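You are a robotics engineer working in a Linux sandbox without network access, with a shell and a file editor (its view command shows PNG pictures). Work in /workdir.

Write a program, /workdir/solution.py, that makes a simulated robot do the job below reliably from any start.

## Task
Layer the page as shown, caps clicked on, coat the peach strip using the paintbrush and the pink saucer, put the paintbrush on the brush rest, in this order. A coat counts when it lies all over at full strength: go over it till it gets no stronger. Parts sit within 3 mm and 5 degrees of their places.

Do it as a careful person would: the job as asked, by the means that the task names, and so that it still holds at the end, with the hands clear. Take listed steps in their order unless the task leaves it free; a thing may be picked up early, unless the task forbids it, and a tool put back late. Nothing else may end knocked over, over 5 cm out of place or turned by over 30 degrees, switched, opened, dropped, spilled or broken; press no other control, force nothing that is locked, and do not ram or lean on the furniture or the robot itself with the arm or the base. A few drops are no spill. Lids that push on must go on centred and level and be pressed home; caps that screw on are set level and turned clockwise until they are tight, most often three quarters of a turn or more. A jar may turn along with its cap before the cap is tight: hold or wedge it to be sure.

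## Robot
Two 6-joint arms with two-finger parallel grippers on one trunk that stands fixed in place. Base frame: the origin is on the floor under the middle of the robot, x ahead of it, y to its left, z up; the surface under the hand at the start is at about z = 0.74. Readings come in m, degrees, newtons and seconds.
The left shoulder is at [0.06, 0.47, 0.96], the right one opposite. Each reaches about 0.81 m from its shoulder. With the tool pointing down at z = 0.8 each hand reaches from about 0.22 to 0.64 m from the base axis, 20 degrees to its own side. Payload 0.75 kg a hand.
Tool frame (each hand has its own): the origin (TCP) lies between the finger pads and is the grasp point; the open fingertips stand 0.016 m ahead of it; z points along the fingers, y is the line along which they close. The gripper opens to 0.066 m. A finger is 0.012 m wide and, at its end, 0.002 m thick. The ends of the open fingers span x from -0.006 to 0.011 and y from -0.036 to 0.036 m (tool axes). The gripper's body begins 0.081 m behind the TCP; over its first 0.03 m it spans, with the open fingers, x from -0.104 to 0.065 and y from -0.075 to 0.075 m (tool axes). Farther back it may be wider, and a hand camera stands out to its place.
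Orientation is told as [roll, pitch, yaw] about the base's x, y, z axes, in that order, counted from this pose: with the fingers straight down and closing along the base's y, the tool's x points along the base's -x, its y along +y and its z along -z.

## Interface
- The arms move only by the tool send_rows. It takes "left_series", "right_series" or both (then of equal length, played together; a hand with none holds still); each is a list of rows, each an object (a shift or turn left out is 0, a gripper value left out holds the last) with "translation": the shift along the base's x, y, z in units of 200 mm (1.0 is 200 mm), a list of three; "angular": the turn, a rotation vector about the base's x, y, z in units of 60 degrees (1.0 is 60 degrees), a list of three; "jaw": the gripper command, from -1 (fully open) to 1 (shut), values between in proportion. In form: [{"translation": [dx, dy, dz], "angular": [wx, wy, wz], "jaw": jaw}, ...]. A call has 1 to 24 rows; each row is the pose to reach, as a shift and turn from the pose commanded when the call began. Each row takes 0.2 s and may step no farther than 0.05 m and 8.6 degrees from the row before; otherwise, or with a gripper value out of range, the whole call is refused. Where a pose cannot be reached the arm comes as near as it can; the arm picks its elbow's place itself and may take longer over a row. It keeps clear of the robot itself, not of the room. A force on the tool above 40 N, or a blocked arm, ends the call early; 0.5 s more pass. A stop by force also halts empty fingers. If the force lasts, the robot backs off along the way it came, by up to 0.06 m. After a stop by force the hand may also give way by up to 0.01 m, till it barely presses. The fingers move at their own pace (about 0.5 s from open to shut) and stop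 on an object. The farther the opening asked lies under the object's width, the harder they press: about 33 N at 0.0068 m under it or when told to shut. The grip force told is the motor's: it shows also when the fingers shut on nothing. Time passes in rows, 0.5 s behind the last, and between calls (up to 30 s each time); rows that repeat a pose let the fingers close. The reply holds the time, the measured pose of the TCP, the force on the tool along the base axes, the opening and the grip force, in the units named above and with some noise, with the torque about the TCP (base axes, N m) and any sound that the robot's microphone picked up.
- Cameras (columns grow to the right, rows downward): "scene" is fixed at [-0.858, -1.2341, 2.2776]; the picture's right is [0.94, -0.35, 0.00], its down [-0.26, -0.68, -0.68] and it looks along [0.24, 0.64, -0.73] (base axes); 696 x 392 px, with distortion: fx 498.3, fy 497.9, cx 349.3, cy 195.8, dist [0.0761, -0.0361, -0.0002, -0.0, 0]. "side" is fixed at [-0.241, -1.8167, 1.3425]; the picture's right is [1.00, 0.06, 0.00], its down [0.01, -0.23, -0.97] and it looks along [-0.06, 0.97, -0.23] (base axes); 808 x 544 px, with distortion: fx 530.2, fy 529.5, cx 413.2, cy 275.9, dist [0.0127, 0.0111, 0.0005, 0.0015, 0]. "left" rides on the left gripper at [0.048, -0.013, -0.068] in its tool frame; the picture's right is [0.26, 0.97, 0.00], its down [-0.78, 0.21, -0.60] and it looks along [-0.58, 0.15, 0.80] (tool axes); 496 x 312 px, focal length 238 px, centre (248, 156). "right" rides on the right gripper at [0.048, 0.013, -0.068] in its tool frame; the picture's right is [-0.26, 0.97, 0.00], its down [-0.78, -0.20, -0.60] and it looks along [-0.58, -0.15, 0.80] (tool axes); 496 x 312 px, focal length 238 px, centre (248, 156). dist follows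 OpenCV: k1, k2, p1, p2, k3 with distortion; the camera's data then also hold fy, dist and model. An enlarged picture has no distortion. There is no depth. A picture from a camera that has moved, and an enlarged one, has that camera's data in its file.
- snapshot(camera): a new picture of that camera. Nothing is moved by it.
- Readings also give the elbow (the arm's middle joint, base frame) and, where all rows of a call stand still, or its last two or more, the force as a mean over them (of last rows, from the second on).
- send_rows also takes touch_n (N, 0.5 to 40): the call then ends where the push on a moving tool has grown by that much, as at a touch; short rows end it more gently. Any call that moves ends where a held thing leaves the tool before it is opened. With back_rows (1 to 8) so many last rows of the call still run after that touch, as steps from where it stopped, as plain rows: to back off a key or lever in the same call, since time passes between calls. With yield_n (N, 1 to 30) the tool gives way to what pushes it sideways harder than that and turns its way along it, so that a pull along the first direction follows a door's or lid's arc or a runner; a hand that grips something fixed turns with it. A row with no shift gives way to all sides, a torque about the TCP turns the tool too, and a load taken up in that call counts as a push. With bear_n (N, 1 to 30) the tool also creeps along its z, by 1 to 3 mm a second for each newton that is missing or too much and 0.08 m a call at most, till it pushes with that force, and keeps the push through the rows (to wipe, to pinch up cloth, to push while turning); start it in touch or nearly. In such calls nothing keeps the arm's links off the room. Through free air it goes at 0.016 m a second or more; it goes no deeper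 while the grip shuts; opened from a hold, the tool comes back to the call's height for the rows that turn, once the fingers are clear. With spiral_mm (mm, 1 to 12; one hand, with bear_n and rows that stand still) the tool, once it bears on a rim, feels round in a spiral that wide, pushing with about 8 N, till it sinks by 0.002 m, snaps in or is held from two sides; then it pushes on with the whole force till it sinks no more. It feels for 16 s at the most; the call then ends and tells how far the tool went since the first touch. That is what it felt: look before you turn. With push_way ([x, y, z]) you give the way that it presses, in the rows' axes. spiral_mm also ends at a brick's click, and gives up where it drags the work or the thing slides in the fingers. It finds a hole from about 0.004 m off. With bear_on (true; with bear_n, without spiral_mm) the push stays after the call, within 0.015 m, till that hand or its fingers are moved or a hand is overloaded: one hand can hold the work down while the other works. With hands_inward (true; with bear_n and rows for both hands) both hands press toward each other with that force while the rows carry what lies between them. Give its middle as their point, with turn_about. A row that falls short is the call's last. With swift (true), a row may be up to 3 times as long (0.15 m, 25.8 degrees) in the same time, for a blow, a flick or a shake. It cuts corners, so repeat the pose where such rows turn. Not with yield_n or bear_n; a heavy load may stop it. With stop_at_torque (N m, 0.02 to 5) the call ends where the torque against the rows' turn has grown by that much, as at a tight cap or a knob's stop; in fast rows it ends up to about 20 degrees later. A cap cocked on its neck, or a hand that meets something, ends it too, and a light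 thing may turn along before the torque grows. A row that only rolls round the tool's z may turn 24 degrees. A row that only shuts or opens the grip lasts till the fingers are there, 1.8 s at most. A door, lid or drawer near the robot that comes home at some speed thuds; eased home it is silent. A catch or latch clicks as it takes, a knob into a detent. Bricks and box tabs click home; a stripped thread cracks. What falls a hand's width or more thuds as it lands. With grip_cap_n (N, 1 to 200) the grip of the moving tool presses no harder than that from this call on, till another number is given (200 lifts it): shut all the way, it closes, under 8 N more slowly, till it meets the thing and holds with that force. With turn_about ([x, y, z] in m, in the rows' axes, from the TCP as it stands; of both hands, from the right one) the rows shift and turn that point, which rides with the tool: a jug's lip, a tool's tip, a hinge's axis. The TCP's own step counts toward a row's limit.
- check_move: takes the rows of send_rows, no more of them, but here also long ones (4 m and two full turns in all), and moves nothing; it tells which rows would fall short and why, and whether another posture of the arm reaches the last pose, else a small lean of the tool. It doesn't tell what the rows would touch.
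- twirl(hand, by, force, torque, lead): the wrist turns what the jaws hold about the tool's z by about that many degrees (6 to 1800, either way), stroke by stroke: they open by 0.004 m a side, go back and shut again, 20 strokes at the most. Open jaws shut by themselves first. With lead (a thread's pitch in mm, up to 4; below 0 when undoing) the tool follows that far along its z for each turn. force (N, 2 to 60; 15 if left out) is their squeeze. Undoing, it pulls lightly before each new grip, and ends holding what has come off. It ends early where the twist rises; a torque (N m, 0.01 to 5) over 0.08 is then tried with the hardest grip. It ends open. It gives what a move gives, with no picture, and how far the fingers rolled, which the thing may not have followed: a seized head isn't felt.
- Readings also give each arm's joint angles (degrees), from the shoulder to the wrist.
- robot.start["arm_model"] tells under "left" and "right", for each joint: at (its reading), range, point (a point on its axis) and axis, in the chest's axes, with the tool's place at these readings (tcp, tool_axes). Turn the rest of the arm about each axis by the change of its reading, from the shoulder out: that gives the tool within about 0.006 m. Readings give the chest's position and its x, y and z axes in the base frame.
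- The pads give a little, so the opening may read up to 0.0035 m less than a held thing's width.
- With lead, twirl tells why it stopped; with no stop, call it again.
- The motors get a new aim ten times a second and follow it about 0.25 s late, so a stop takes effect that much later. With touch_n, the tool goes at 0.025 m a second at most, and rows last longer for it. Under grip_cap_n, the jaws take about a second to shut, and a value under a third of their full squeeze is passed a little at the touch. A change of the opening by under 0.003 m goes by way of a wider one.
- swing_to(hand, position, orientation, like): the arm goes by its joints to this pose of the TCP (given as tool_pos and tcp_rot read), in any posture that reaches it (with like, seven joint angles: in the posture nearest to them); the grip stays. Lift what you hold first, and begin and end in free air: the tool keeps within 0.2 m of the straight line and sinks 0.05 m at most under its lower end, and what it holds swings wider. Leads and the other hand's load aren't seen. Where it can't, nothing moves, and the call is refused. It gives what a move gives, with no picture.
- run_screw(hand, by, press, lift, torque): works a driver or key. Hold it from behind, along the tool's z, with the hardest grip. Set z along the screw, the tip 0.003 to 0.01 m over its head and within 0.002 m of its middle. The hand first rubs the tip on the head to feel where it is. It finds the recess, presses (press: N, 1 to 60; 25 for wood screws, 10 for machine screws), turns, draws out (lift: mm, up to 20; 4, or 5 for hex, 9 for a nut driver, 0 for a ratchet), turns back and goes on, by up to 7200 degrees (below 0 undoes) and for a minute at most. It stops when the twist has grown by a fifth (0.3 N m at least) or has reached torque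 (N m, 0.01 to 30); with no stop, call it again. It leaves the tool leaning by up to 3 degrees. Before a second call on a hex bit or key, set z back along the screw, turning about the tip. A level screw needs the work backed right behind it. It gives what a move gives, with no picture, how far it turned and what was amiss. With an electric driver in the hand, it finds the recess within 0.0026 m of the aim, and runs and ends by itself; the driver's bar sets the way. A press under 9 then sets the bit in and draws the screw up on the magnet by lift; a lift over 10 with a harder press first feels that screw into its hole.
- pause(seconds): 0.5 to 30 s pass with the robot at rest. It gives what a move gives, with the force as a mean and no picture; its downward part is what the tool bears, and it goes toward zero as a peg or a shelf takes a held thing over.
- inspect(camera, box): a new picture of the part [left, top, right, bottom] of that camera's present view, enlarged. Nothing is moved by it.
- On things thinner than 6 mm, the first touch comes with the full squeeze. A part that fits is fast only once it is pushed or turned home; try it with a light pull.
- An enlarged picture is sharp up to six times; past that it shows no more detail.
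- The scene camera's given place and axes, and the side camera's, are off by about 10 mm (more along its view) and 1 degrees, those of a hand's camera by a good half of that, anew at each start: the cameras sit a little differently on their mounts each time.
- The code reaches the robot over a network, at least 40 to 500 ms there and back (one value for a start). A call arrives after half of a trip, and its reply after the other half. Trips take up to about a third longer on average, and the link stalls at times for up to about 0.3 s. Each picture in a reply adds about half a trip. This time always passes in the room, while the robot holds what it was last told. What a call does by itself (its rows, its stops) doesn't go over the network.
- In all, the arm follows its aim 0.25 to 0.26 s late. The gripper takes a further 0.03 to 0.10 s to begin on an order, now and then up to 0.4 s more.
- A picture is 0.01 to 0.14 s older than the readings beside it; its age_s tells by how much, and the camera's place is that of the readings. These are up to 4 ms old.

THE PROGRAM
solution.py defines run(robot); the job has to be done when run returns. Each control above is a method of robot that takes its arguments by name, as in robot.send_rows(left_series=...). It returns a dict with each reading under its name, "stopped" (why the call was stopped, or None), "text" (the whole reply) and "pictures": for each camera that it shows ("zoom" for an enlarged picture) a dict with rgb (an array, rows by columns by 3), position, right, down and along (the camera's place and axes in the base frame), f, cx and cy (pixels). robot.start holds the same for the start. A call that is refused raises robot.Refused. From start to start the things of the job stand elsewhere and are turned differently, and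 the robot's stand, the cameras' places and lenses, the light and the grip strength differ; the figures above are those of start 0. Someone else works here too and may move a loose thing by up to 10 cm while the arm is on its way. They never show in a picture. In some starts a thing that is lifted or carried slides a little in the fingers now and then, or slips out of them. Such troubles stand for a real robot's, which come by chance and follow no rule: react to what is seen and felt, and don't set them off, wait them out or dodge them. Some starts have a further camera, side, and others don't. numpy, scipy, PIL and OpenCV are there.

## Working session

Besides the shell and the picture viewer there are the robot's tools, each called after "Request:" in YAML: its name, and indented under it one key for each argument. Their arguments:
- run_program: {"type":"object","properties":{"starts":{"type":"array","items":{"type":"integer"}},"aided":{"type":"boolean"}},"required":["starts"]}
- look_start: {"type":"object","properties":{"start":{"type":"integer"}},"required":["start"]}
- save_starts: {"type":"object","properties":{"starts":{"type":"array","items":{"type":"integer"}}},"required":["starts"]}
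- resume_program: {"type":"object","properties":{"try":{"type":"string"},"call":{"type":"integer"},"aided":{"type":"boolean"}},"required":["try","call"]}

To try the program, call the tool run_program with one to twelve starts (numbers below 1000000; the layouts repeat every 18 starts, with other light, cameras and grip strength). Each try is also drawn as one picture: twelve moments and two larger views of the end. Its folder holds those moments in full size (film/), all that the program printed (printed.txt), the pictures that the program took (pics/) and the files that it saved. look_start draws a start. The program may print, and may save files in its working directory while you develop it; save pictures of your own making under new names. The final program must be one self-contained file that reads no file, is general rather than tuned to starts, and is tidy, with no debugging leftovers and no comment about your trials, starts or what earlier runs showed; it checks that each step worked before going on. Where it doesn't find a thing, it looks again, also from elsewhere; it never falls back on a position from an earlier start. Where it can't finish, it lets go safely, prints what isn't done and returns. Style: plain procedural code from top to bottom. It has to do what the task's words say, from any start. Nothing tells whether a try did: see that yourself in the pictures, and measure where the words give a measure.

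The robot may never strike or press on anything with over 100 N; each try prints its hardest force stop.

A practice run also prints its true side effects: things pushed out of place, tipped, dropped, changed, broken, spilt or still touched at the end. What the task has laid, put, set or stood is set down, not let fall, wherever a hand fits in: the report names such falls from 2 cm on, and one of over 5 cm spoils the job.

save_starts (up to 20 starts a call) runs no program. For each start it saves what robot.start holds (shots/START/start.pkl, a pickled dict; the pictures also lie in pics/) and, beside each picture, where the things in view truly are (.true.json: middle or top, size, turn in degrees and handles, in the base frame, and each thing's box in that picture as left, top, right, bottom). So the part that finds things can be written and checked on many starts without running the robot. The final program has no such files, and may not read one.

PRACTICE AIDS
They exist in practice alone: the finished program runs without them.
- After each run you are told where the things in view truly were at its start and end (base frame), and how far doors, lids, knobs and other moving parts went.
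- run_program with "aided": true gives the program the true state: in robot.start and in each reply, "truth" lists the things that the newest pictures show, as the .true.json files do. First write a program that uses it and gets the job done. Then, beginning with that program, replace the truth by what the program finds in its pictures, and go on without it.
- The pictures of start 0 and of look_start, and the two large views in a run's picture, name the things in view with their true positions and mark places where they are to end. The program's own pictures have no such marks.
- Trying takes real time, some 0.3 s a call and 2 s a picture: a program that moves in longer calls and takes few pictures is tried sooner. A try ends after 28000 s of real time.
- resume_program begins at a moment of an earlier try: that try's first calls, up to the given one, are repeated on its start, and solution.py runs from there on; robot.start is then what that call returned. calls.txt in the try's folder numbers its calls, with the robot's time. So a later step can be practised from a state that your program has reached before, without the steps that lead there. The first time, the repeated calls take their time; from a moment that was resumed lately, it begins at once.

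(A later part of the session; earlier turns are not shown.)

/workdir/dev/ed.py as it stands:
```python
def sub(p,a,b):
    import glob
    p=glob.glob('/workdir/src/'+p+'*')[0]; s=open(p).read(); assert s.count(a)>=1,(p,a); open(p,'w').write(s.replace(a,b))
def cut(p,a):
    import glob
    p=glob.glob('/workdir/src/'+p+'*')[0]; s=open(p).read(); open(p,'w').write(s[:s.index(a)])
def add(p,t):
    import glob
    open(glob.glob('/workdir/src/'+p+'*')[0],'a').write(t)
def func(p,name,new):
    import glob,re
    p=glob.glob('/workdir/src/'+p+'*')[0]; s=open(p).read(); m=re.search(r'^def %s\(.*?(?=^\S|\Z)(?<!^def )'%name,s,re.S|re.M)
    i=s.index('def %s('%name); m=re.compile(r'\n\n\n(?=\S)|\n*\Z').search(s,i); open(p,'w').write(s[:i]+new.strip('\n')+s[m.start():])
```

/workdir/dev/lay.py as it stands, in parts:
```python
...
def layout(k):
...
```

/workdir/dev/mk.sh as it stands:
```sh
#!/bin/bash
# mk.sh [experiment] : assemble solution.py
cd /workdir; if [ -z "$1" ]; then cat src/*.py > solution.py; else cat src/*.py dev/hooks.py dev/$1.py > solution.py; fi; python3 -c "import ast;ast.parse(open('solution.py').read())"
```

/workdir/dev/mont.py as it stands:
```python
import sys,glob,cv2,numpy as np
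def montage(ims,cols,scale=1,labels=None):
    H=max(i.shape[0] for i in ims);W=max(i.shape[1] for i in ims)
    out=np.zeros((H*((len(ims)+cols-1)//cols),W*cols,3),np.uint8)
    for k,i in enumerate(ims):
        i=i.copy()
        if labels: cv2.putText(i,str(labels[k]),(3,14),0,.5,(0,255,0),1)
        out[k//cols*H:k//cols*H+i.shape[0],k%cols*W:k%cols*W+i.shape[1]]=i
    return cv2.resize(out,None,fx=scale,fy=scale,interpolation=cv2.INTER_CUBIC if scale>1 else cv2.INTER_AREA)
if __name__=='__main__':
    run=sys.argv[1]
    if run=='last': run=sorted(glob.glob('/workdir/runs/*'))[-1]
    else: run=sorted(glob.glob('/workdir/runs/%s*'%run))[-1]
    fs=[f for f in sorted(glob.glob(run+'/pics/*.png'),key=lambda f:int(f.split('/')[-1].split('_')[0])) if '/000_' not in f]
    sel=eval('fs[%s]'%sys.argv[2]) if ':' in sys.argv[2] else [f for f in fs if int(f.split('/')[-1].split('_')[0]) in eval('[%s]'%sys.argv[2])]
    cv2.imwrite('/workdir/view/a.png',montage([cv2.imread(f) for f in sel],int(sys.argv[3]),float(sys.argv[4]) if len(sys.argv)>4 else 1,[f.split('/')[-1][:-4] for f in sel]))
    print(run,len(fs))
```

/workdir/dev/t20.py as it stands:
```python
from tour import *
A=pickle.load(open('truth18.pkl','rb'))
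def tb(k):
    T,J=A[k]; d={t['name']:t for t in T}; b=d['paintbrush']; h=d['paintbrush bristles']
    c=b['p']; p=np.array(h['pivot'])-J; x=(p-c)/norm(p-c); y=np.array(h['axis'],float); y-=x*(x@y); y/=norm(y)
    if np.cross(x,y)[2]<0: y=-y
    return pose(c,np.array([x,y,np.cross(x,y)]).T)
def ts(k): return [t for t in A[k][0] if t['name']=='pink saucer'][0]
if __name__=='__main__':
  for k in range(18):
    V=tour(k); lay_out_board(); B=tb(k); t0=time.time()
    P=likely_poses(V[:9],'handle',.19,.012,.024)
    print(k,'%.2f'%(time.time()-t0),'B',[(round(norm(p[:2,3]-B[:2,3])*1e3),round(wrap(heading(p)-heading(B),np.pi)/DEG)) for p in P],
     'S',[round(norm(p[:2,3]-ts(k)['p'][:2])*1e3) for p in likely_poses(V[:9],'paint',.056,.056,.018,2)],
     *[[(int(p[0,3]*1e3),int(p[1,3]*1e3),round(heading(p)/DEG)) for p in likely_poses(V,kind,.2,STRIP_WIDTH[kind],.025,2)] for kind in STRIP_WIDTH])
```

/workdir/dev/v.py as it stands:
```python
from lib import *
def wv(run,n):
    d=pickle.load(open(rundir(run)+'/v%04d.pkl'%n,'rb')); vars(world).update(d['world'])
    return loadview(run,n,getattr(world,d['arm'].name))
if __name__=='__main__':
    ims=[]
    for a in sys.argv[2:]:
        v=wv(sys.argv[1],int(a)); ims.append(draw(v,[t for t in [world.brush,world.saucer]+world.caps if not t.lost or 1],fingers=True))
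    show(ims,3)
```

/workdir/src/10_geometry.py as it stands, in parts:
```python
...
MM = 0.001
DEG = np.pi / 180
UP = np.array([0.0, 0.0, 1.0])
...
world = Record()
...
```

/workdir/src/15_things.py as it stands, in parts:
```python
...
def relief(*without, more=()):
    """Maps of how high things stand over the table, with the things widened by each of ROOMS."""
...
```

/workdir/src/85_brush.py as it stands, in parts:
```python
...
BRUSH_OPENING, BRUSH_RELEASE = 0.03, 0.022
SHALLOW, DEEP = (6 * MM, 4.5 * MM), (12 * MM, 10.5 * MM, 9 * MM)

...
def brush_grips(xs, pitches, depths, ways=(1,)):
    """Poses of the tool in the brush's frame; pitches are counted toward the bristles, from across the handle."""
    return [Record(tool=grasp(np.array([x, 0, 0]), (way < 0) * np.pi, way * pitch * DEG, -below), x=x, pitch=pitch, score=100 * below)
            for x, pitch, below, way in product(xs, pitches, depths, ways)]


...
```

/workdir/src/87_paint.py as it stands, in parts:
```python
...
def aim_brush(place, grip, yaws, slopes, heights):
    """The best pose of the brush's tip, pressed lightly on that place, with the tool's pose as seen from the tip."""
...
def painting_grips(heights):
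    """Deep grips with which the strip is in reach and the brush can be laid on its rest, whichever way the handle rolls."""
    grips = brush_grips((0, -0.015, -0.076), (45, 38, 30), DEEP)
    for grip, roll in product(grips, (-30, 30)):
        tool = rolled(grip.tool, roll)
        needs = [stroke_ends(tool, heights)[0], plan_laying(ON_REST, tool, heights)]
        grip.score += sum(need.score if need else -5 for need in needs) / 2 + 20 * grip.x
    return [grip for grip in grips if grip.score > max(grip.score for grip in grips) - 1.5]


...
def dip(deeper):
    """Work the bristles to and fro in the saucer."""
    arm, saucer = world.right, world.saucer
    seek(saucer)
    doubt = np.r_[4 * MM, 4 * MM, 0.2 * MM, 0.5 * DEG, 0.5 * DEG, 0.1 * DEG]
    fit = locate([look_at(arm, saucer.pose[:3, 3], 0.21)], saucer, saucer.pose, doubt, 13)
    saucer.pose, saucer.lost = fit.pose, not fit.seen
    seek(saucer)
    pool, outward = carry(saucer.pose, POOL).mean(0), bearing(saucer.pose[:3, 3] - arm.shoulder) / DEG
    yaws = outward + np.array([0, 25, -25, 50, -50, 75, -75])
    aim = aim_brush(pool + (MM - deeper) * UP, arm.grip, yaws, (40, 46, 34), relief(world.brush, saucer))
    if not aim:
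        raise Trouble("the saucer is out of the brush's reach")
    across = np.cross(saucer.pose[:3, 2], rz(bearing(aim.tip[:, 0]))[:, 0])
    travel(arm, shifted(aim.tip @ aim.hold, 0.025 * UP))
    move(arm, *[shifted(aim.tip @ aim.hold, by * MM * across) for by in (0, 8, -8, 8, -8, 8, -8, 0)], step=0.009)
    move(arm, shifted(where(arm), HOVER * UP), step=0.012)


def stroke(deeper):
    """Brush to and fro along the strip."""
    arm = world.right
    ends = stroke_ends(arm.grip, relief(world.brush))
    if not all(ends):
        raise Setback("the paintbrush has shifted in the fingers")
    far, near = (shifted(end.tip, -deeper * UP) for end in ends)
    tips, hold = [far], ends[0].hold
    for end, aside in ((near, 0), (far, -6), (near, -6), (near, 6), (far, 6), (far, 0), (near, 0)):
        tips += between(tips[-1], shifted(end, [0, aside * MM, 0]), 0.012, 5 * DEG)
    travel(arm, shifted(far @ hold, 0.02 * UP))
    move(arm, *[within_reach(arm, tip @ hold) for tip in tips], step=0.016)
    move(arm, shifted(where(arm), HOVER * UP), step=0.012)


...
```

View /workdir/start0/pics/000_scene.png

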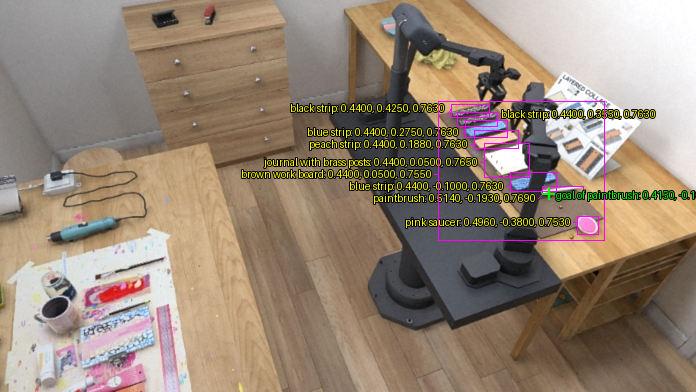

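```bash
cd /workdir; cat dev/t30.py; cat dev/x27.py; cat dev/lay.py; ls runs | tail -5; ls runs/051_start0 | head -30; grep -v "loc fit_grip\|sight" runs/051_start0/printed.txt | head -70
```

```text
from t23 import *
def show_brush(): world.right.grip=rolled(world.right.grip,ROLL)
lib.show_brush=show_brush
for k in map(int,sys.argv[1:]) if sys.argv[1:] else range(18):
  for ROLL in (-30,30):
    setup(k); world.failures=[]; t0=time.time(); print('==',k,A[k][1],ROLL,end='')
    try:
        clear_brush(); print('%.1fs'%(time.time()-t0)); t0=time.time()
        world.strips=[]; world.caps=[body('cap',shifted(p.pose,.006*UP),CAP) for p in world.posts]
        take_for_painting(); show_brush(); g=world.right.grip; print(' grip',P(g),'%.1fs'%(time.time()-t0))
        print('   ends',[e and (round(bearing(e.tip[:,0])/DEG),round(tilt(e.tip)/DEG),round(float(e.score),1)) for e in stroke_ends(g,relief(world.brush))],end='')
        s=world.saucer; o=bearing(s.pose[:3,3]-world.right.shoulder)/DEG; e=aim_brush(carry(s.pose,POOL).mean(0),g,o+np.array([0,25,-25,50,-50,75,-75]),(40,46,34),relief(world.brush,s)); print(' dip',e and (round(bearing(e.tip[:,0])/DEG),round(tilt(e.tip)/DEG),round(float(e.score),1)),end='')
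        lay_brush(ON_REST); print()
    except (Trouble,Setback) as e: print('TROUBLE',e)
J=np.array((.438,.05,.74))
def tb(cam='scene'):
    r=world.robot.snapshot(camera=cam); T={t['name']:t for t in r.get('truth',[])}
    if 'paintbrush' not in T or 'paintbrush bristles' not in T: return tb('right' if cam=='scene' else 'side' if cam=='right' else 'left')
    b,h=T['paintbrush'],T['paintbrush bristles']; c=np.array(b['centre'])-J; p=np.array(h['pivot'])-J
    x=(p-c)/norm(p-c); y=np.array(h['axis'],float); y-=x*(x@y); y/=norm(y); y*=np.sign(np.cross(x,y)[2])
    return pose(p-x*.096,np.array([x,y,np.cross(x,y)]).T),h['now']
def gi(g): return 'pitch %.1f roll %.0f at %s'%(np.arcsin(g[0,2])/DEG,roll_of(g),P(g))
DBG.deep=0
def run(robot):
    restore_view(robot,'051',472); arm=world.right; global settle; settle=_settle
    for x,pitch,below in ((-15,45,8.3),(-15,45,12),(0,45,8.3),(0,45,12),(15,45,8.3),(-15,30,8.3),(15,20,12),(-8,45,15)):
        B,_=tb(); world.brush.pose=B; G=brush_grips([x*MM],[pitch],[below*MM])[0].tool; tool=level_brush(B)@G
        arm.jaw=.03; travel(arm,shifted(tool,.012*UP)); move(arm,tool,step=.005); settle(arm,tool,MM,FINGER_TIP,3); set_jaw(arm,0,200)
        arm.held=world.brush; move(arm,shifted(where(arm),.04*UP)); arm.grip=inverse(tb()[0])@where(arm)
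        say('GRIP',x,pitch,below,'lay roll %.0f'%(np.arcsin(B[2,1])/DEG),gi(arm.grip),opening(arm),world.reply['right_finger_force'])
        for k in range(3):
            a,b=(brush_pose([xx,-.33,BOARD_TOP-.0075],45*DEG,35*DEG)@pose(-BRUSH_TIP)@arm.grip for xx in (.10,.02))
            travel(arm,shifted(a,.02*UP)); move(arm,a,step=.006); move(arm,b,step=.012); B,bend=tb(); old=arm.grip
            arm.grip=inverse(B)@where(arm); say('   bend',bend,gi(arm.grip),opening(arm)); move(arm,shifted(where(arm),.03*UP))
        plan=plan_laying(ON_SUPPORTS,arm.grip,relief(world.brush)); travel(arm,shifted(plan.tool,.012*UP)); move(arm,plan.tool,step=.004); _let_go(arm,.022)
import json,glob,numpy as np
def layout(k):
    T={}
    for s in [d for d in glob.glob('/workdir/shots/*') if int(d.split('/')[-1])%18==k]:
        for f in glob.glob(s+'/pics/*.true.json'):
            d=json.load(open(f))
            for t in (d if isinstance(d,list) else d['things']):
                c=t.get('centre') or t.get('top')
                if not any(n==t['name'] and np.linalg.norm(np.array(p)-c)<.004 for n,p in T): T[(t['name'],tuple(c))]=t
    return list(T.values())
if __name__=='__main__':
  for k in range(18):
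    L=layout(k); J=np.array([t['centre'] for t in L if 'journal' in t['name']][0]); J[2]=.74
    f=lambda t:'(%d,%d,%d)'%tuple(((np.array(t['centre'])-J)*1e3).round())
    g=lambda n:[t for t in L if t['name']==n]
    print(k,J[:2],'caps',' '.join(f(t)+('t%d'%t['tilt'] if t['tilt']>3 else '') for t in g('post cap')),'| brush',' '.join(f(t)+'y%d t%d'%(t['yaw'],t['tilt']) for t in g('paintbrush')),'| sau',' '.join(f(t)+'t%d'%t['tilt'] for t in g('pink saucer')),'| leaf',' '.join(f(t)+'y%d t%d %s'%(t['yaw'],t['tilt'],t['size']) for t in g('leaflet')), set(t['name'] for t in L)-{'post cap','paintbrush','pink saucer','leaflet','blue strip','black strip','peach strip','brush rest','paintbrush bristles','journal with brass posts','brown work board'} or '')
048_start0
049_start0
050_start0
051_start0
052_start0
calls.txt
film
film.png
pics
printed.txt
solution.py
v0457.pkl
v0463.pkl
v0464.pkl
v0472.pkl
v0474.pkl
v0480.pkl
v0481.pkl
v0483.pkl
v0485.pkl
v0487.pkl
v0489.pkl
v0492.pkl
v0497.pkl
v0498.pkl
v0501.pkl
v0506.pkl
v0507.pkl
v0510.pkl
v0515.pkl
v0516.pkl
v0524.pkl
v0526.pkl
v0529.pkl
v0531.pkl
[454] STEP coat_strip [] t=748
[454] TAKE right brush [  55 -512    9] tilt 3 yaw 30 pitch 17 w 0.03 score 3.50
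[457]   loc see_before_g brush [-0.5  0.3  0.1 -0.2 -0.  -0.2] 83 0.72 True
[458]   settle 1.1 mm 0
[459]   settle 0.9 mm 0
[460]   held 0.0115 [-0.6  0.3 -0.8  0.2 -0.   0.1]
[464] SHOWN loaded False grip [12  1 14] pitch 17.2 roll -3 w 0.0115
[465] T shown pivot [  16. -117.   63.] bend 0.1 c in tool [14. -0. 10.] pitch 18.1 roll -0 w 0.0115 F [0.3, 1.6, 0.0] vs belief [ 1.4  0.1  0.6 -3.2  0.9 -0.1]
[466]   settle 1.2 mm 0
  [467] let go [   5.  -148.2   42.5] F [-2.5, -2.6, 0.7] None w 0.0115 33.0
[472]   loc see_brush brush [-0.5  1.8 -0.1 -4.8 -0.1  0.4] 116 0.89 True
[472] TAKE right brush [  -7 -148   26] tilt 0 yaw 0 pitch 38 w 0.03 score 6.45
[474]   loc see_before_g brush [ 0.7 -0.7  0.2  0.1  0.1  0. ] 85 0.80 True
[475]   settle 0.5 mm 0
[476]   settle 0.5 mm 0
[477]   held 0.0112 [-0.8 -0.7  0.3 -0.1  0.1  0. ]
[481] SHOWN loaded False grip [-1  0  5] pitch 36.1 roll 0 w 0.011
[482] T shown pivot [  16. -118.   73.] bend 0.1 c in tool [ 1. -0.  5.] pitch 37.0 roll -5 w 0.011 F [-0.3, -0.8, 0.6] vs belief [ 1.3 -0.2  0.7  5.4  0.8 -1.2]
[483]   shades 106/106/109/105 106/108/109/105 106/109/107/106 107/109/110/106 109/109/110/105 110/107/108/106 107/109/109/107 104/107/110/106 104/106/108/104 106/107/106/103 106/106/108/105 103/106/108/104
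[485]   loc dip saucer [-1.   0.3  0.  -0.1  0.  -0. ] 28 0.38 False
[492] FIND saucer True [  56 -429   16] 0 9
[498] SHOWN loaded False grip [3 2 3] pitch 35.9 roll -30 w 0.009
[499] T shown pivot [  17. -118.   73.] bend 0.1 c in tool [0. 0. 3.] pitch 35.4 roll -30 w 0.009 F [0.6, 0.6, -0.9] vs belief [ 4.7  0.4  0.1 -0.2 -0.9 -0.4]
[501]   loc dip saucer [-0.4 -0.3  0.  -0.   0.   0. ] 34 0.47 True
[507] SHOWN loaded False grip [1 2 3] pitch 30.7 roll -30 w 0.009
[508] T shown pivot [  18. -116.   73.] bend 0.1 c in tool [-0. -0.  4.] pitch 32.5 roll -31 w 0.009 F [-0.7, -1.3, -0.4] vs belief [ 2.5  0.2  0.4  0.7  1.  -1.8]
[510]   loc dip saucer [ 0.2  0.3  0.  -0.   0.1  0. ] 34 0.46 True
[516] SHOWN loaded False grip [1 2 3] pitch 25.5 roll -30 w 0.009
[517] T shown pivot [  15. -117.   72.] bend 0.1 c in tool [ 1. -1.  4.] pitch 28.0 roll -31 w 0.009 F [-0.8, 0.2, 0.0] vs belief [ 2.  -1.   0.6  0.9  1.9 -1.8]
[517] SETBACK the paintbrush takes up no paint
[518]   settle 1.4 mm 0
  [519] let go [  -6.8 -147.2   35. ] F [-1.1, -2.3, 0.1] None w 0.0088 33.5
[529] FIND brush True [  -6 -143   26] 0 0
[529] TAKE right brush [  -6 -143   26] tilt 0 yaw 0 pitch 38 w 0.03 score 6.45
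[531]   loc see_before_g brush [ 1.  -1.   0.3  0.2  0.1  0. ] 83 0.80 True
[532]   settle 1.2 mm 0
[534]   settle 1.0 mm 1
[535]   held 0.0115 [-1.5 -1.   0.8 -0.2  0.1  0.1]
[539] SHOWN loaded False grip [1 0 5] pitch 36.5 roll 4 w 0.0115
[540] T shown pivot [  14. -118.   73.] bend 0.1 c in tool [3. 0. 4.] pitch 36.9 roll -0 w 0.0115 F [-0.2, -0.5, 0.2] vs belief [ 1.1  0.4  0.3  3.8  0.4 -0.8]
[541]   shades 106/106/109/105 106/108/109/105 106/109/107/105 107/109/110/106 109/109/110/105 110/107/108/106 107/109/109/107 104/107/110/106 104/106/108/104 106/107/106/103 106/106/108/105 104/107/108/103
[543]   loc dip saucer [-0.3 -0.2  0.  -0.   0.1 -0. ] 35 0.47 True
[549] SHOWN loaded False grip [2 0 6] pitch 32.2 roll 1 w 0.0112
[550] T shown pivot [  18. -121.   72.] bend 0.1 c in tool [3. 0. 4.] pitch 33.8 roll -4 w 0.0112 F [-0.2, 0.8, -0.5] vs belief [ 1.4  0.2  0.7  4.4  1.6 -2.5]
[552]   loc dip saucer [ 0.3 -0.   0.  -0.   0.1 -0. ] 35 0.47 True
[558] SHOWN loaded False grip [5 1 3] pitch 31.5 roll -30 w 0.009
[559] T shown pivot [  17. -118.   72.] bend 0.1 c in tool [ 2. -0.  3.] pitch 30.9 roll -32 w 0.009 F [0.1, -0.3, -0.8] vs belief [ 4.8 -1.2  0.   2.  -0.6  0.2]
[561]   loc dip saucer [ 0.1 -0.1  0.  -0.   0.1 -0. ] 34 0.46 True
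[567] SHOWN loaded True grip [1 2 3] pitch 25.7 roll -30 w 0.009
[568] T shown pivot [  17. -114.   76.] bend 0.1 c in tool [ 3. -1.  3.] pitch 27.4 roll -32 w 0.009 F [-0.8, -2.9, -0.2] vs belief [ 0.2 -1.6 -0.   1.7  1.6 -0.7]
[568] STROKE 0 [(70, 30, 1.7), (70, 35, 2.0)]
[576] SHOWN loaded True grip [2 1 3] pitch 23.1 roll -30 w 0.009
[577] T shown pivot [  15. -121.   72.] bend 0.1 c in tool [ 3. -0.  4.] pitch 25.1 roll -32 w 0.009 F [0.4, 0.3, 0.4] vs belief [ 0.6 -1.3 -0.7  1.9  1.2 -1.8]
[578]   shades 91/96/103/99 91/99/103/99 67/84/94/93 57/80/97/92 61/76/94/89 60/77/94/92 55/76/94/93 49/72/97/96 48/72/97/97 58/76/95/97 65/82/100/100 55/78/99/97
[580]   loc dip saucer [-0.1 -0.1  0.  -0.   0.1  0. ] 33 0.45 False
[587] FIND saucer True [  56 -429   16] 0 9
[593] SHOWN loaded True grip [2 2 3] pitch 22.7 roll -30 w 0.009
[594] T shown pivot [  13. -122.   68.] bend 0.1 c in tool [ 3. -0.  4.] pitch 24.3 roll -32 w 0.009 F [-0.3, 0.0, -0.4] vs belief [ 0.9 -0.8 -0.3  1.7  0.8 -1.7]
[594] STROKE 0 [(70, 30, 1.6), (70, 35, 2.0)]
[602] SHOWN loaded True grip [2 2 4] pitch 19.8 roll -30 w 0.009
[603] T shown pivot [  16. -122.   71.] bend 0.1 c in tool [ 3. -1.  4.] pitch 22.0 roll -31 w 0.009 F [-0.4, -0.1, -0.3] vs belief [ 0.5 -1.   0.   1.2  1.3 -2.2]
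[604]   shades 92/97/103/99 91/99/103/99 66/84/95/93 56/79/97/93 59/76/94/89 60/78/94/93 56/77/94/94 50/73/97/96 49/73/97/97 57/76/95/97 64/81/100/100 54/78/98/98
[606]   loc dip saucer [-0.3 -0.   0.  -0.   0.1 -0. ] 33 0.45 True
[612] SHOWN loaded True grip [2 1 4] pitch 18.8 roll -30 w 0.009
[613] T shown pivot [  14. -121.   70.] bend 0.1 c in tool [ 3. -1.  4.] pitch 20.2 roll -31 w 0.009 F [0.8, 0.8, 1.2] vs belief [ 0.2 -1.6  0.   1.3  1.  -1.1]
[613] STROKE 0.0015 [(70, 25, 1.5), (70, 35, 2.0)]
[621] SHOWN loaded True grip [2 2 4] pitch 14.4 roll -30 w 0.009
[622] T shown pivot [  17. -118.   73.] bend 0.1 c in tool [ 3. -1.  4.] pitch 16.7 roll -31 w 0.009 F [1.7, 2.0, -0.9] vs belief [ 0.3 -1.6 -0.3  1.2  1.5 -2.1]
[623]   shades 93/97/104/100 92/99/103/100 65/82/94/94 54/77/96/93 56/73/93/90 56/75/93/93 54/75/94/94 49/72/97/97 49/73/97/97 56/74/95/97 62/78/99/100 51/75/98/98
[625]   loc dip saucer [ 0.3 -0.2  0.  -0.   0.1  0. ] 36 0.48 True
```

```bash
cd /workdir/dev; cat > e60.py <<'EOF'
from ed import *
sub('85','SHALLOW, DEEP = (6 * MM, 4.5 * MM), (12 * MM, 10.5 * MM, 9 * MM)','SHALLOW, DEEP = (6 * MM, 4.5 * MM), (8.5 * MM, 7.5 * MM)')
sub('87','brush_grips((0, -0.015, -0.076), (45, 38, 30), DEEP)','brush_grips((-0.017, -0.076), (45, 38, 30), DEEP)')
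sub('87','doubt = np.r_[4 * MM, 4 * MM, 0.2 * MM, 0.5 * DEG, 0.5 * DEG, 0.1 * DEG]','doubt = np.r_[4 * MM, 4 * MM, 0.7 * MM, 3 * DEG, 3 * DEG, 0.1 * DEG]')
sub('87','aim_brush(pool + (MM - deeper) * UP, arm.grip, yaws, (40, 46, 34), relief(world.brush, saucer))','aim_brush(pool - (3 * MM + deeper) * UP, arm.grip, yaws, (50, 44, 38), relief(world.brush, saucer))')
sub('87','((near, 0), (far, -6), (near, -6), (near, 6), (far, 6), (far, 0), (near, 0))','((near, 4), (far, -4), (near, -4), (near, 11), (far, 11), (far, 4), (near, 4))')
EOF
python3 e60.py; ./mk.sh; timeout 500 python3 t30.py 0 3 4 13 2>&1 | tail -40; ./mk.sh x26
```

```text
== 0 [0.44 0.05 0.74] -30  R brush [73, -242] 171/2 2.5 -> [40, -525, 8] 15/0 tilt 2;0.6s
  R brush [40, -525] 15/38 4.6 grip [-20, 5, 9] 0.3s
   ends [(50, 35, 2.0), (70, 35, 2.0)] dip (12, 40, 2.0) -> [-24, -235, 31] 0/38 tilt 0;
== 0 [0.44 0.05 0.74] 30  R brush [73, -242] 171/2 2.5 -> [40, -525, 8] 15/0 tilt 2;0.6s
  R brush [40, -525] 15/38 4.6 grip [-20, -5, 9] 0.3s
   ends [(50, 35, 2.0), (70, 35, 2.0)] dip (12, 40, 2.0) -> [-24, -235, 31] 0/38 tilt 16;
== 3 [0.54 0.05 0.74] -30  R brush [-23, -237] -36/-1 2.1 -> [20, -480, 8] -15/0 tilt 0;0.7s
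  R brush [20, -480] -15/45 4.4 grip [-22, 5, 8] 0.2s
   ends [(50, 30, 1.7), (70, 35, 2.0)] dip (16, 40, 2.0) -> [-24, -235, 32] 0/45 tilt 9;
== 3 [0.54 0.05 0.74] 30  R brush [-23, -237] -36/-1 2.1 -> [20, -480, 8] -15/0 tilt 0;0.7s
  R brush [20, -480] -15/45 4.4 grip [-22, -5, 8] 0.2s
   ends [(30, 30, 1.7), (70, 35, 2.0)] dip (16, 40, 2.0) -> [-24, -235, 33] 0/45 tilt 18;
== 4 [ 0.54 -0.05  0.74] -300.0s
  R brush [-22, -235] 0/30 5.1 grip [-18, 5, 8] 0.4s
   ends [(60, 35, 1.9), (70, 35, 2.0)] dip (8, 40, 2.0) -> [-24, -235, 31] 0/30 tilt 0;
== 4 [ 0.54 -0.05  0.74] 300.0s
  R brush [-22, -235] 0/30 5.1 grip [-18, -5, 8] 0.3s
   ends [(30, 35, 1.7), (70, 35, 2.0)] dip (8, 40, 2.0) -> [-24, -235, 31] 0/30 tilt 0;
== 13 [0.54 0.15 0.74] -30  R brush [-59, -210] 142/-14 1.5 -> [0, -495, 9] 165/-15 tilt 6;0.7s
  R brush [0, -495] -15/45 2.8 grip [-80, 4, 8] 0.2s
   ends [(60, 25, 1.4), (70, 35, 2.0)] dip (28, 40, 2.0) -> [-24, -235, 31] 0/45 tilt 0;
== 13 [0.54 0.15 0.74] 30  R brush [-59, -210] 142/-14 1.5 -> [0, -495, 9] 165/-15 tilt 6;0.7s
  R brush [0, -495] -15/45 2.8 grip [-80, -5, 7] 0.2s
   ends [(40, 25, 1.5), (60, 30, 1.7)] dip (28, 40, 2.0) -> [-24, -235, 31] 0/45 tilt 0;
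```

Request:
resume_program:
  try: "044_start0"
  call: 454
  aided: true

```text
start 0: the program ran to its end; ended at 1590 s after 362 calls; force stops 0; side effects: page brush is still touched; picture: runs/053_start0/film.png
truly, at the start (base frame, m): blue strip middle [0.44, 0.275, 0.763], turned -90.0 degrees; blue strip middle [0.44, -0.1, 0.763], turned -90.0 degrees; black strip middle [0.44, 0.355, 0.763], turned -90.0 degrees; black strip middle [0.44, 0.425, 0.763], turned -90.0 degrees; peach strip middle [0.44, 0.188, 0.763], turned -90.0 degrees; post cap middle [0.461, -0.264, 0.755], turned 53.0 degrees; post cap middle [0.576, -0.062, 0.755], turned -141.0 degrees; post cap middle [0.283, 0.088, 0.747], turned 86.0 degrees; post cap middle [0.49, -0.226, 0.755], turned -106.0 degrees; post cap middle [0.407, -0.405, 0.746], turned 103.0 degrees; paintbrush middle [0.514, -0.193, 0.769], turned 171.0 degrees; pink saucer middle [0.496, -0.38, 0.753], turned 12.0 degrees; brush rest top [0.415, -0.185, 0.765], turned 90.0 degrees; paintbrush bristles middle [0.41, -0.177, 0.773], turned to 0.1 degrees (shut -45.0, open 45.0); journal with brass posts middle [0.44, 0.05, 0.765], turned -90.0 degrees; brown work board middle [0.44, 0.05, 0.755], turned -90.0 degrees
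truly, at the end (base frame, m): blue strip middle [0.438, 0.09, 0.763], turned -90.0 degrees; blue strip middle [0.438, 0.01, 0.763], turned -90.0 degrees; black strip middle [0.439, 0.09, 0.767], turned -90.0 degrees; black strip middle [0.438, 0.011, 0.767], turned -90.0 degrees; peach strip middle [0.438, 0.051, 0.771], turned -90.0 degrees; post cap middle [0.353, 0.01, 0.776], turned 99.0 degrees; post cap middle [0.525, 0.09, 0.776], turned -168.0 degrees; post cap middle [0.525, 0.01, 0.776], turned -26.0 degrees; post cap middle [0.353, 0.05, 0.78], turned 127.0 degrees; post cap middle [0.353, 0.09, 0.776], turned -73.0 degrees; post cap middle [0.525, 0.05, 0.78], turned -168.0 degrees; paintbrush middle [0.374, -0.122, 0.847], turned 28.0 degrees; pink saucer middle [0.496, -0.382, 0.753], turned 11.0 degrees; brush rest top [0.414, -0.185, 0.765], turned 90.0 degrees; paintbrush bristles middle [0.457, -0.079, 0.8], turned to 0.1 degrees (shut -45.0, open 45.0); journal with brass posts middle [0.439, 0.05, 0.765], turned -90.0 degrees
truly, parts that move: paintbrush bristles turns from -45 (shut) to 45 (open) degrees: 0.1 at the start, -38.3 to 0.1 on the way, 0.1 at the end
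0.59 True
[796]   loc fit_grip brush [-3.1  0.4  2.  24.1  1.5 -0.8] 120 0.66 True
[796]   loc fit_grip brush [-3.   0.   0.5 -4.7  0.5 -0.3] 114 0.62 True
[796]   loc fit_grip brush [-3.3  0.1  0.6 -5.6  1.1 -1.1] 116 0.63 True
[796]   loc fit_grip brush [-3.3  0.4  0.8 -5.7  1.3 -1.3] 118 0.64 True
[796]   loc fit_grip brush [-4.4 -1.4 -0.5  0.2  4.9  3.3] 71 0.36 True
[796]   loc fit_grip brush [ -5.   -0.2  -5.8 -26.   13.5   5.5] 70 0.38 True
[796]   loc fit_grip brush [ -2.7  -1.3   7.7 -41.3  12.9   6.8] 110 0.61 True
[796] SHOWN loaded True grip [-16  -3   2] pitch 5.5 roll -30 w 0.0085
[797] T shown pivot [  12. -130.   62.] bend 0.1 c in tool [-15.  -1.  12.] pitch 6.0 roll -30 w 0.0085 F [2.3, 2.8, -0.3] vs belief [-0.4 -9.4 -6.3 -0.1  0.4 -0.4]
[797] STROKE 0.006 [(70, 25, 1.0), (80, 35, 1.9)]
[805]   loc fit_grip brush [-1.2 -0.3  1.4 22.2 -6.3 -0.1] 87 0.47 True
[805]   loc fit_grip brush [  1.9  -0.2   1.6  23.8 -10.    2.8] 99 0.53 True
[805]   loc fit_grip brush [ 2.5  1.8  2.2 -5.3 -9.2  5.7] 98 0.52 True
[805]   loc fit_grip brush [ 3.   2.7  2.8 -5.5 -9.6  6.2] 99 0.53 True
[805]   loc fit_grip brush [  1.6  -0.9  -8.8 -36.2  28.8   7.5] 76 0.41 True
[805] SHOWN loaded True grip [-19  -2   3] pitch -5.3 roll -30 w 0.0085
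[806] T shown pivot [  17. -118.   80.] bend 0.1 c in tool [-15.  -1.   9.] pitch -2.5 roll -30 w 0.0085 F [-2.0, -4.1, -0.4] vs belief [-4.4 -9.  -5.6  0.2  1.9 -2.4]
[807]   shades 57/73/77/57 71/84/84/70 60/76/73/58 54/74/77/54 54/68/71/54 51/67/71/55 47/65/68/54 44/62/68/54 47/66/69/48 56/72/73/60 64/78/82/69 52/73/75/55
  [809] sight right False [0. 0. 0. 0. 0. 0.] left [0. 0. 0. 0. 0. 0.]
[809]   loc dip saucer [ 0.  -0.1  0.  -0.1 -0.2 -0. ] 75 1.00 True
[815]   loc fit_grip brush [-4.2 -0.6 -0.1 23.4  1.2 -0.7] 89 0.49 True
[815]   loc fit_grip brush [-4.4 -0.7 -0.1 24.1  2.  -1.2] 92 0.51 True
[815]   loc fit_grip brush [-3.8  0.2  0.7 -3.3  0.2 -0.2] 88 0.48 True
[815]   loc fit_grip brush [-4.1  0.2  0.8 -5.   1.  -1. ] 92 0.51 True
[815]   loc fit_grip brush [-4.3  0.3  0.9 -5.4  1.7 -1.8] 92 0.51 True
[815]   loc fit_grip brush [ -5.3  -0.9  -1.  -40.5  12.8   6.8] 83 0.46 True
[815] SHOWN loaded True grip [-15  -3   2] pitch -3.9 roll -30 w 0.0085
[816] T shown pivot [  12. -132.   64.] bend 0.1 c in tool [-15.  -1.   9.] pitch -2.3 roll -30 w 0.0085 F [1.4, 2.6, -0.6] vs belief [-0.7 -8.8 -6.3  0.2  1.1 -1.4]
[816] STROKE 0.006 [None, (90, 35, 1.8)]
[816] SETBACK the paintbrush has shifted in the fingers
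```

```bash
cd /workdir; grep -v "loc fit_grip\|sight" runs/053_start0/printed.txt | cut -c1-200 | head -90
```

```text
[454] STEP coat_strip [] t=748
[454] TAKE right brush [  55 -512    9] tilt 3 yaw 30 pitch 40 w 0.03 score 5.04
[457]   loc see_before_g brush [-0.9 -0.  -0.1 -0.1 -0.1  0.1] 73 0.72 True
[460]   settle 1.5 mm 2
[461]   settle 0.7 mm 0
[463]   held 0.0083 [ 0.2 -0.  -1.8  0.  -0.1 -0.2]
[467] SHOWN loaded False grip [-24   4   6] pitch 41.7 roll -30 w 0.0083
[468] T shown pivot [  16. -119.   64.] bend 0.1 c in tool [-16.   0.  23.] pitch 41.2 roll -34 w 0.0083 F [-0.6, -1.6, 0.1] vs belief [ 3.8  0.8 -0.   3.6 -0.6 -0.1]
[469]   shades 108/108/112/107 107/111/111/107 108/111/109/107 109/112/114/108 112/112/114/107 114/110/111/108 110/112/112/110 104/109/114/107 105/108/111/105 108/109/108/104 108/108/111/107 105/109/1
[471]   loc dip saucer [-1.8 -0.8  0.8  4.8 -5.1 -0. ] 35 0.47 True
[477] SHOWN loaded True grip [-27   4   7] pitch 37.5 roll -30 w 0.0083
[478] T shown pivot [  18. -116.   73.] bend 0.1 c in tool [-16.  -0.  23.] pitch 39.5 roll -32 w 0.0083 F [-0.7, 0.2, -0.4] vs belief [-0.  -0.5 -0.4  2.1  1.1 -2. ]
[478] STROKE 0 [(50, 35, 2.0), (70, 35, 2.0)]
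[486] SHOWN loaded True grip [-26   4   6] pitch 35.9 roll -30 w 0.0083
[487] T shown pivot [  15. -120.   71.] bend 0.1 c in tool [-16.  -1.  22.] pitch 37.4 roll -32 w 0.0083 F [1.2, 0.5, 0.3] vs belief [ 0.3 -1.  -0.6  1.9  0.9 -1.3]
[488]   shades 95/99/105/98 94/101/104/99 68/84/93/91 57/80/96/91 59/76/94/87 58/77/94/91 55/77/94/92 52/74/98/95 54/77/98/96 64/81/98/98 71/85/106/105 56/79/106/104
[490]   loc dip saucer [-0.  -0.7  1.1  3.8 -1.9 -0. ] 42 0.57 True
[496] SHOWN loaded True grip [-26   4   6] pitch 34.7 roll -30 w 0.0083
[497] T shown pivot [  12. -122.   67.] bend 0.1 c in tool [-17.  -1.  22.] pitch 36.6 roll -32 w 0.0083 F [-1.6, -0.9, 0.3] vs belief [ 1.  -1.4 -0.4  1.6  1.2 -1.8]
[497] STROKE 0 [(50, 35, 2.0), (70, 35, 2.0)]
[505] SHOWN loaded True grip [-24   3   6] pitch 33.7 roll -30 w 0.0083
[506] T shown pivot [  15. -121.   68.] bend 0.1 c in tool [-16.  -0.  22.] pitch 35.5 roll -31 w 0.0083 F [-0.3, -0.5, -0.6] vs belief [ 1.  -1.8 -1.2  1.3  1.  -1.8]
[507]   shades 96/99/105/98 94/101/104/99 67/84/93/91 56/80/97/91 58/76/94/87 57/76/94/91 53/76/94/92 50/74/98/95 53/77/98/96 64/81/98/98 71/85/107/106 55/79/106/104
[509]   loc dip saucer [ 0.1 -0.5  1.5  1.9 -0.9 -0. ] 53 0.70 True
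[515] SHOWN loaded True grip [-25   3   6] pitch 32.9 roll -30 w 0.0083
[516] T shown pivot [  15. -122.   68.] bend 0.1 c in tool [-16.  -1.  22.] pitch 35.0 roll -31 w 0.0083 F [0.2, 0.3, -0.2] vs belief [ 0.3 -2.7 -1.4  1.1  1.5 -1.5]
[516] STROKE 0.0015 [(60, 35, 1.9), (70, 35, 2.0)]
[524] SHOWN loaded True grip [-25   3   6] pitch 30.2 roll -30 w 0.0083
[525] T shown pivot [  17. -123.   70.] bend 0.1 c in tool [-17.  -1.  21.] pitch 32.3 roll -31 w 0.0083 F [0.3, 1.2, -0.2] vs belief [-0.2 -2.9 -1.1  0.9  1.4 -1.9]
[526]   shades 95/98/105/98 94/101/104/99 68/85/93/91 57/80/97/91 59/76/94/87 58/77/94/91 54/76/94/92 51/74/98/94 53/77/98/96 64/81/98/98 71/85/106/105 55/79/106/104
[528]   loc dip saucer [ 1.2 -0.4  1.7  1.9  3.3 -0.1] 43 0.57 True
[534] SHOWN loaded True grip [-25   2   5] pitch 30.1 roll -30 w 0.0083
[535] T shown pivot [  13. -122.   62.] bend 0.1 c in tool [-17.  -1.  21.] pitch 32.1 roll -30 w 0.0083 F [1.4, 2.7, 0.2] vs belief [ 0.4 -3.7 -2.3  0.3  1.5 -1.4]
[535] STROKE 0.003 [(60, 35, 1.9), (70, 35, 2.0)]
[543] SHOWN loaded True grip [-25   3   7] pitch 23.5 roll -30 w 0.0083
[544] T shown pivot [  17. -119.   74.] bend 0.1 c in tool [-18.  -1.  20.] pitch 26.5 roll -30 w 0.0083 F [-0.1, -0.8, 0.1] vs belief [-0.9 -3.3 -1.6  0.1  1.9 -2.7]
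[545]   shades 95/98/105/98 94/101/104/98 68/85/94/91 57/80/97/90 59/76/94/87 59/77/94/91 53/76/94/92 50/74/98/95 52/77/98/96 63/81/98/98 71/86/107/105 56/79/106/104
[547]   loc dip saucer [ 0.8 -0.7  2.1  0.7  1.9 -0. ] 70 0.96 True
[553] SHOWN loaded True grip [-24   2   6] pitch 24.3 roll -30 w 0.0083
[554] T shown pivot [  14. -126.   63.] bend 0.1 c in tool [-18.  -1.  19.] pitch 27.5 roll -30 w 0.0083 F [-0.4, 1.0, 0.6] vs belief [-0.4 -3.4 -1.7  0.5  2.1 -2.8]
[554] STROKE 0.0045000000000000005 [(70, 35, 1.8), (70, 35, 2.0)]
[562] SHOWN loaded True grip [-25   2   6] pitch 19.6 roll -30 w 0.0083
[563] T shown pivot [  17. -122.   72.] bend 0.1 c in tool [-19.  -0.  18.] pitch 22.3 roll -31 w 0.0083 F [0.7, 0.4, 0.3] vs belief [-0.4 -3.8 -2.7  1.1  1.6 -2.6]
[564]   shades 57/77/96/90 72/86/97/91 62/77/77/64 57/77/78/55 60/72/73/55 59/74/75/57 54/72/73/56 49/68/73/55 50/72/72/49 62/76/75/61 70/81/83/69 56/74/76/54
[566]   loc dip saucer [ 2.   0.5  1.1 -3.2  5.2  0. ] 75 1.00 True
[572] SHOWN loaded True grip [-24   2   6] pitch 20.0 roll -30 w 0.0083
[573] T shown pivot [  14. -125.   66.] bend 0.1 c in tool [-18.  -1.  18.] pitch 22.2 roll -31 w 0.0083 F [0.3, 1.5, -0.1] vs belief [-0.2 -4.3 -2.8  0.9  1.3 -2.1]
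[573] STROKE 0.0045000000000000005 [(70, 30, 1.7), (70, 35, 2.0)]
[581] SHOWN loaded True grip [-25   1   6] pitch 13.4 roll -30 w 0.0083
[582] T shown pivot [  17. -120.   73.] bend 0.1 c in tool [-20.  -1.  17.] pitch 17.0 roll -31 w 0.0083 F [-1.0, 0.1, 0.8] vs belief [-1.8 -5.8 -3.7  0.8  2.3 -3.2]
[583]   shades 56/73/77/57 70/83/85/70 59/75/73/58 55/76/77/55 59/72/73/55 59/73/75/57 54/72/73/55 48/68/73/55 49/70/72/49 59/75/75/61 68/81/83/69 55/74/76/54
[585]   loc dip saucer [ 0.4 -0.2  0.5 -3.   0.6 -0. ] 76 1.00 True
[591] SHOWN loaded True grip [-23   1   5] pitch 13.8 roll -30 w 0.0083
[592] T shown pivot [  12. -128.   66.] bend 0.1 c in tool [-19.  -1.  16.] pitch 16.9 roll -31 w 0.0083 F [-0.9, -1.0, -0.5] vs belief [-0.6 -5.3 -3.2  0.8  1.9 -2.8]
[592] STROKE 0.0045000000000000005 [(70, 30, 1.5), (70, 35, 2.0)]
[600] SHOWN loaded True grip [-22   1   5] pitch 7.8 roll -30 w 0.0083
[601] T shown pivot [  17. -120.   75.] bend 0.1 c in tool [-19.  -1.  14.] pitch 9.0 roll -31 w 0.0083 F [1.4, 3.4, -0.4] vs belief [-1.2 -5.9 -3.3  0.6  0.8 -1.1]
[602]   shades 56/73/77/57 70/82/84/70 58/74/72/58 52/73/76/54 55/68/72/54 55/71/74/57 53/71/72/56 49/68/73/55 49/71/72/48 58/75/74/61 67/80/83/69 55/74/75/54
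[604]   loc dip saucer [-0.  -0.1  0.4 -1.6 -0.8 -0. ] 76 1.00 True
[610] SHOWN loaded True grip [-21   0   5] pitch 7.5 roll -30 w 0.0083
[611] T shown pivot [  15. -124.   65.] bend 0.1 c in tool [-20.  -1.  13.] pitch 9.2 roll -31 w 0.0083 F [2.0, 3.2, -0.6] vs belief [-0.1 -6.1 -3.4  0.8  1.3 -1.2]
[611] STROKE 0.006 [(70, 25, 1.3), (70, 35, 2.0)]
[619] SHOWN loaded True grip [-22   0   6] pitch -1.1 roll -30 w 0.0083
[620] T shown pivot [  19. -119.   77.] bend 0.1 c in tool [-19.  -1.  12.] pitch 1.9 roll -30 w 0.0083 F [0.6, 1.8, -0.2] vs belief [-3.1 -6.6 -4.2  0.1  1.7 -3. ]
[621]   shades 57/74/77/57 72/84/85/71 60/75/73/58 53/74/76/54 54/67/71/54 52/67/71/56 49/66/69/55 46/64/70/55 49/68/70/48 58/73/74/61 65/79/83/69 53/74/76/54
[623]   loc dip saucer [ 0.4 -0.1  0.3 -0.5 -0.3 -0. ] 75 1.00 True
[629] SHOWN loaded True grip [-20   0   5] pitch -0.1 roll -30 w 0.0083
[630] T shown pivot [  14. -129.   63.] bend 0.1 c in tool [-20.  -1.  12.] pitch 1.9 roll -30 w 0.0083 F [3.0, 2.5, 0.0] vs belief [ 0.4 -6.5 -4.4 -0.2  1.3 -1.7]
[630] STROKE 0.006 [None, (80, 35, 1.9)]
[630] SETBACK the paintbrush has shifted in the fingers
[632]   settle 1.1 mm 0
  [633] let go [  36.9 -522.5   19.3] F [-1.4, 0.4, 5.3] None w 0.0083 32.9
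[642] FIND brush True [  60 -508    7] 32 1
[642] TAKE right brush [  60 -508    7] tilt 1 yaw 31 pitch 43 w 0.03 score 3.69
[645]   loc see_before_g brush [ 0.8 -1.4  0.5  0.  -0.3 -0.1] 71 0.75 True
[646]   settle 1.8 mm 0
[647]   settle 1.5 mm 0
[649]   held 0.009 [ 0.6 -1.4 -1.9  0.  -0.3  0. ]
[653] SHOWN loaded True grip [-8  6 10] pitch 42.2 roll -30 w 0.0088
[654] T shown pivot [  16. -116.   75.] bend 0.1 c in tool [ 2. -0. 14.] pitch 41.9 roll -34 w 0.0088 F [0.4, 0.3, -0.1] vs belief [ 0.5 -0.3 -0.1  3.6  0.   0.7]
[655]   settle 1.4 mm 0
  [656] let go [ -15.3 -145.4   39. ] F [-1.6, -2.0, 1.2] None w 0.0088 32.9
[661]   loc see_brush brush [-1.3  2.5 -0.2 -1.6 -0.4  0.3] 116 0.88 True
[661] TAKE right brush [  -9 -147   26] tilt 0 yaw 0 pitch 38 w 0.03 score 5.37
[663]   loc see_before_g brush [ 0.9 -0.4  0.2  0.2 -0.1  0.1] 80 0.77 True
[664]   settle 1.4 mm 0
[667]   settle 0.5 mm 2
[668]   held 0.0085 [-0.9 -0.4 -0.3 -0.2 -0.1  0. ]
[672] SHOWN loaded True grip [-20   4   6] pitch 38.7 roll -30 w 0.0085
[673] T shown pivot [  15. -118.   72.] bend 0.1 c in tool [-13.  -0.  19.] pitch 39.0 roll -32 w 0.0085 F [-0.4, -0.2, 1.1] vs belief [ 1.5  0.6  0.6  2.   0.3 -0.1]
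```

```bash
cd /workdir/dev; cat lib.py; cat t29.py; python3 - <<'EOF'
from lay import *
for k in range(18):
    L=layout(k); print(k,[ (t['centre'],t['size'],t['tilt'],t['yaw']) for t in L if t['name']=='pink saucer'])
print([t for t in layout(0) if t['name']=='pink saucer'])
EOF
python3 v.py 053 471 490 509 547 566 623
```

```text
import glob,json,pickle,sys,time,__main__
exec(''.join(open(f).read() for f in sorted(glob.glob('/workdir/src/*.py'))))
import sys,types
_m=types.ModuleType('rec'); _m.Record=Record; Record.__module__='rec'; sys.modules['rec']=_m
from mont import montage
def heading(f): return bearing(f[:,0])
np.set_printoptions(precision=4,suppress=True,linewidth=200)
def draw(view,things,covers=None,sc=1,fingers=False,reach=3):
    im=cv2.resize(view.rgb[...,::-1].clip(0,255).astype(np.uint8),None,fx=sc,fy=sc,interpolation=cv2.INTER_CUBIC)
    for t in things:
        for u in outline(view,carry(t.pose,t.points),5/sc)[1]: cv2.circle(im,tuple(np.int32((u+.5)*sc)),0 if sc>1 else 1,(0,255,0),-1)
        if covers is not None:
            for u in trace(view,t,t.pose,reach,covers)[1]: cv2.circle(im,tuple(np.int32((u+.5)*sc)),1,(0,0,255),-1)
    if fingers: e=cv2.Canny(cv2.resize(view.fingers.astype(np.uint8)*255,None,fx=sc,fy=sc),50,100)>0; im[e]=(255,0,255)
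    cv2.putText(im,str(getattr(view,'n','')),(3,14),0,.5,(0,255,255),1)
    return im
def rundir(run): return (glob.glob('/workdir/runs/%s'%run) or sorted(glob.glob('/workdir/runs/%s*'%run)))[-1]
def loadview(run,n,arm=None):
    d=pickle.load(open(rundir(run)+'/v%04d.pkl'%n,'rb'))
    if d.get('world'): vars(world).update(d['world'])
    a=arm or d['arm']; vars(a).setdefault('held',None); world.reply={a.name+'_gripper_width':d['width']}; v=view_of(a,d['picture']); v.n=n; v.truth=d['truth']; return v
def nums(run): return [int(f[-8:-4]) for f in sorted(glob.glob(rundir(run)+'/v*.pkl'))]
def show(ims,cols=3,sc=1,name='a'): cv2.imwrite('/workdir/view/%s.png'%name,montage(ims,cols,sc))
def showcal(arm): print(arm.name,'off',(arm.offsets/DEG).round(2),'sh',arm.shoulder.round(4),'mount',((arm.mount-arm.told_mount)[:3,3]*1e3).round(1),(turn_vector(arm.mount[:3,:3]@arm.told_mount[:3,:3].T)/DEG).round(2))
def six(d): return np.r_[d[:3]*1e3,d[3:]/DEG].round(2)
from t20 import *
for k in range(18):
    V=tour(k); lay_out_board(); B=tb(k); ok=find(world.brush,V[:9]); find(world.saucer,V[:9])
    print(k,ok,six(difference(B,world.brush.pose)).round(0),((world.saucer.pose[:3,3]-ts(k)['p'])*1e3).round(),end=' |\n')
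0 [([0.496, -0.38, 0.753], [0.08, 0.08, 0.013], 14, 12.0)]
1 [([0.575, -0.388, 0.755], [0.08, 0.08, 0.013], 0, -132.0)]
2 [([0.616, -0.378, 0.755], [0.08, 0.08, 0.013], 0, 93.0)]
3 [([0.665, -0.299, 0.755], [0.08, 0.08, 0.013], 0, 25.0)]
4 [([0.682, -0.378, 0.755], [0.08, 0.08, 0.013], 0, -63.0)]
5 [([0.522, -0.335, 0.752], [0.08, 0.08, 0.013], 12, 40.0)]
6 [([0.596, -0.29, 0.755], [0.08, 0.08, 0.013], 0, 135.0)]
7 [([0.536, -0.257, 0.755], [0.08, 0.08, 0.013], 0, -26.0)]
8 [([0.523, -0.314, 0.755], [0.08, 0.08, 0.013], 0, 86.0)]
9 [([0.543, -0.258, 0.755], [0.08, 0.08, 0.013], 0, -5.0)]
10 [([0.441, -0.41, 0.746], [0.08, 0.08, 0.013], 0, -107.0)]
11 [([0.466, -0.317, 0.755], [0.08, 0.08, 0.013], 0, -73.0)]
12 [([0.625, -0.353, 0.755], [0.08, 0.08, 0.013], 0, 136.0)]
13 [([0.573, -0.202, 0.755], [0.08, 0.08, 0.013], 0, -112.0)]
14 [([0.508, -0.239, 0.755], [0.08, 0.08, 0.013], 0, -80.0)]
15 [([0.534, -0.426, 0.755], [0.08, 0.08, 0.013], 0, 76.0)]
16 [([0.5, -0.391, 0.752], [0.08, 0.08, 0.013], 10, 86.0)]
17 [([0.508, -0.412, 0.755], [0.08, 0.08, 0.013], 0, 165.0)]
[{'name': 'pink saucer', 'centre': [0.496, -0.38, 0.753], 'size': [0.08, 0.08, 0.013], 'yaw': 12.0, 'tilt': 14, 'foot_top_z': [0.736, 0.771], 'box': [646, 362, 683, 387]}]
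```

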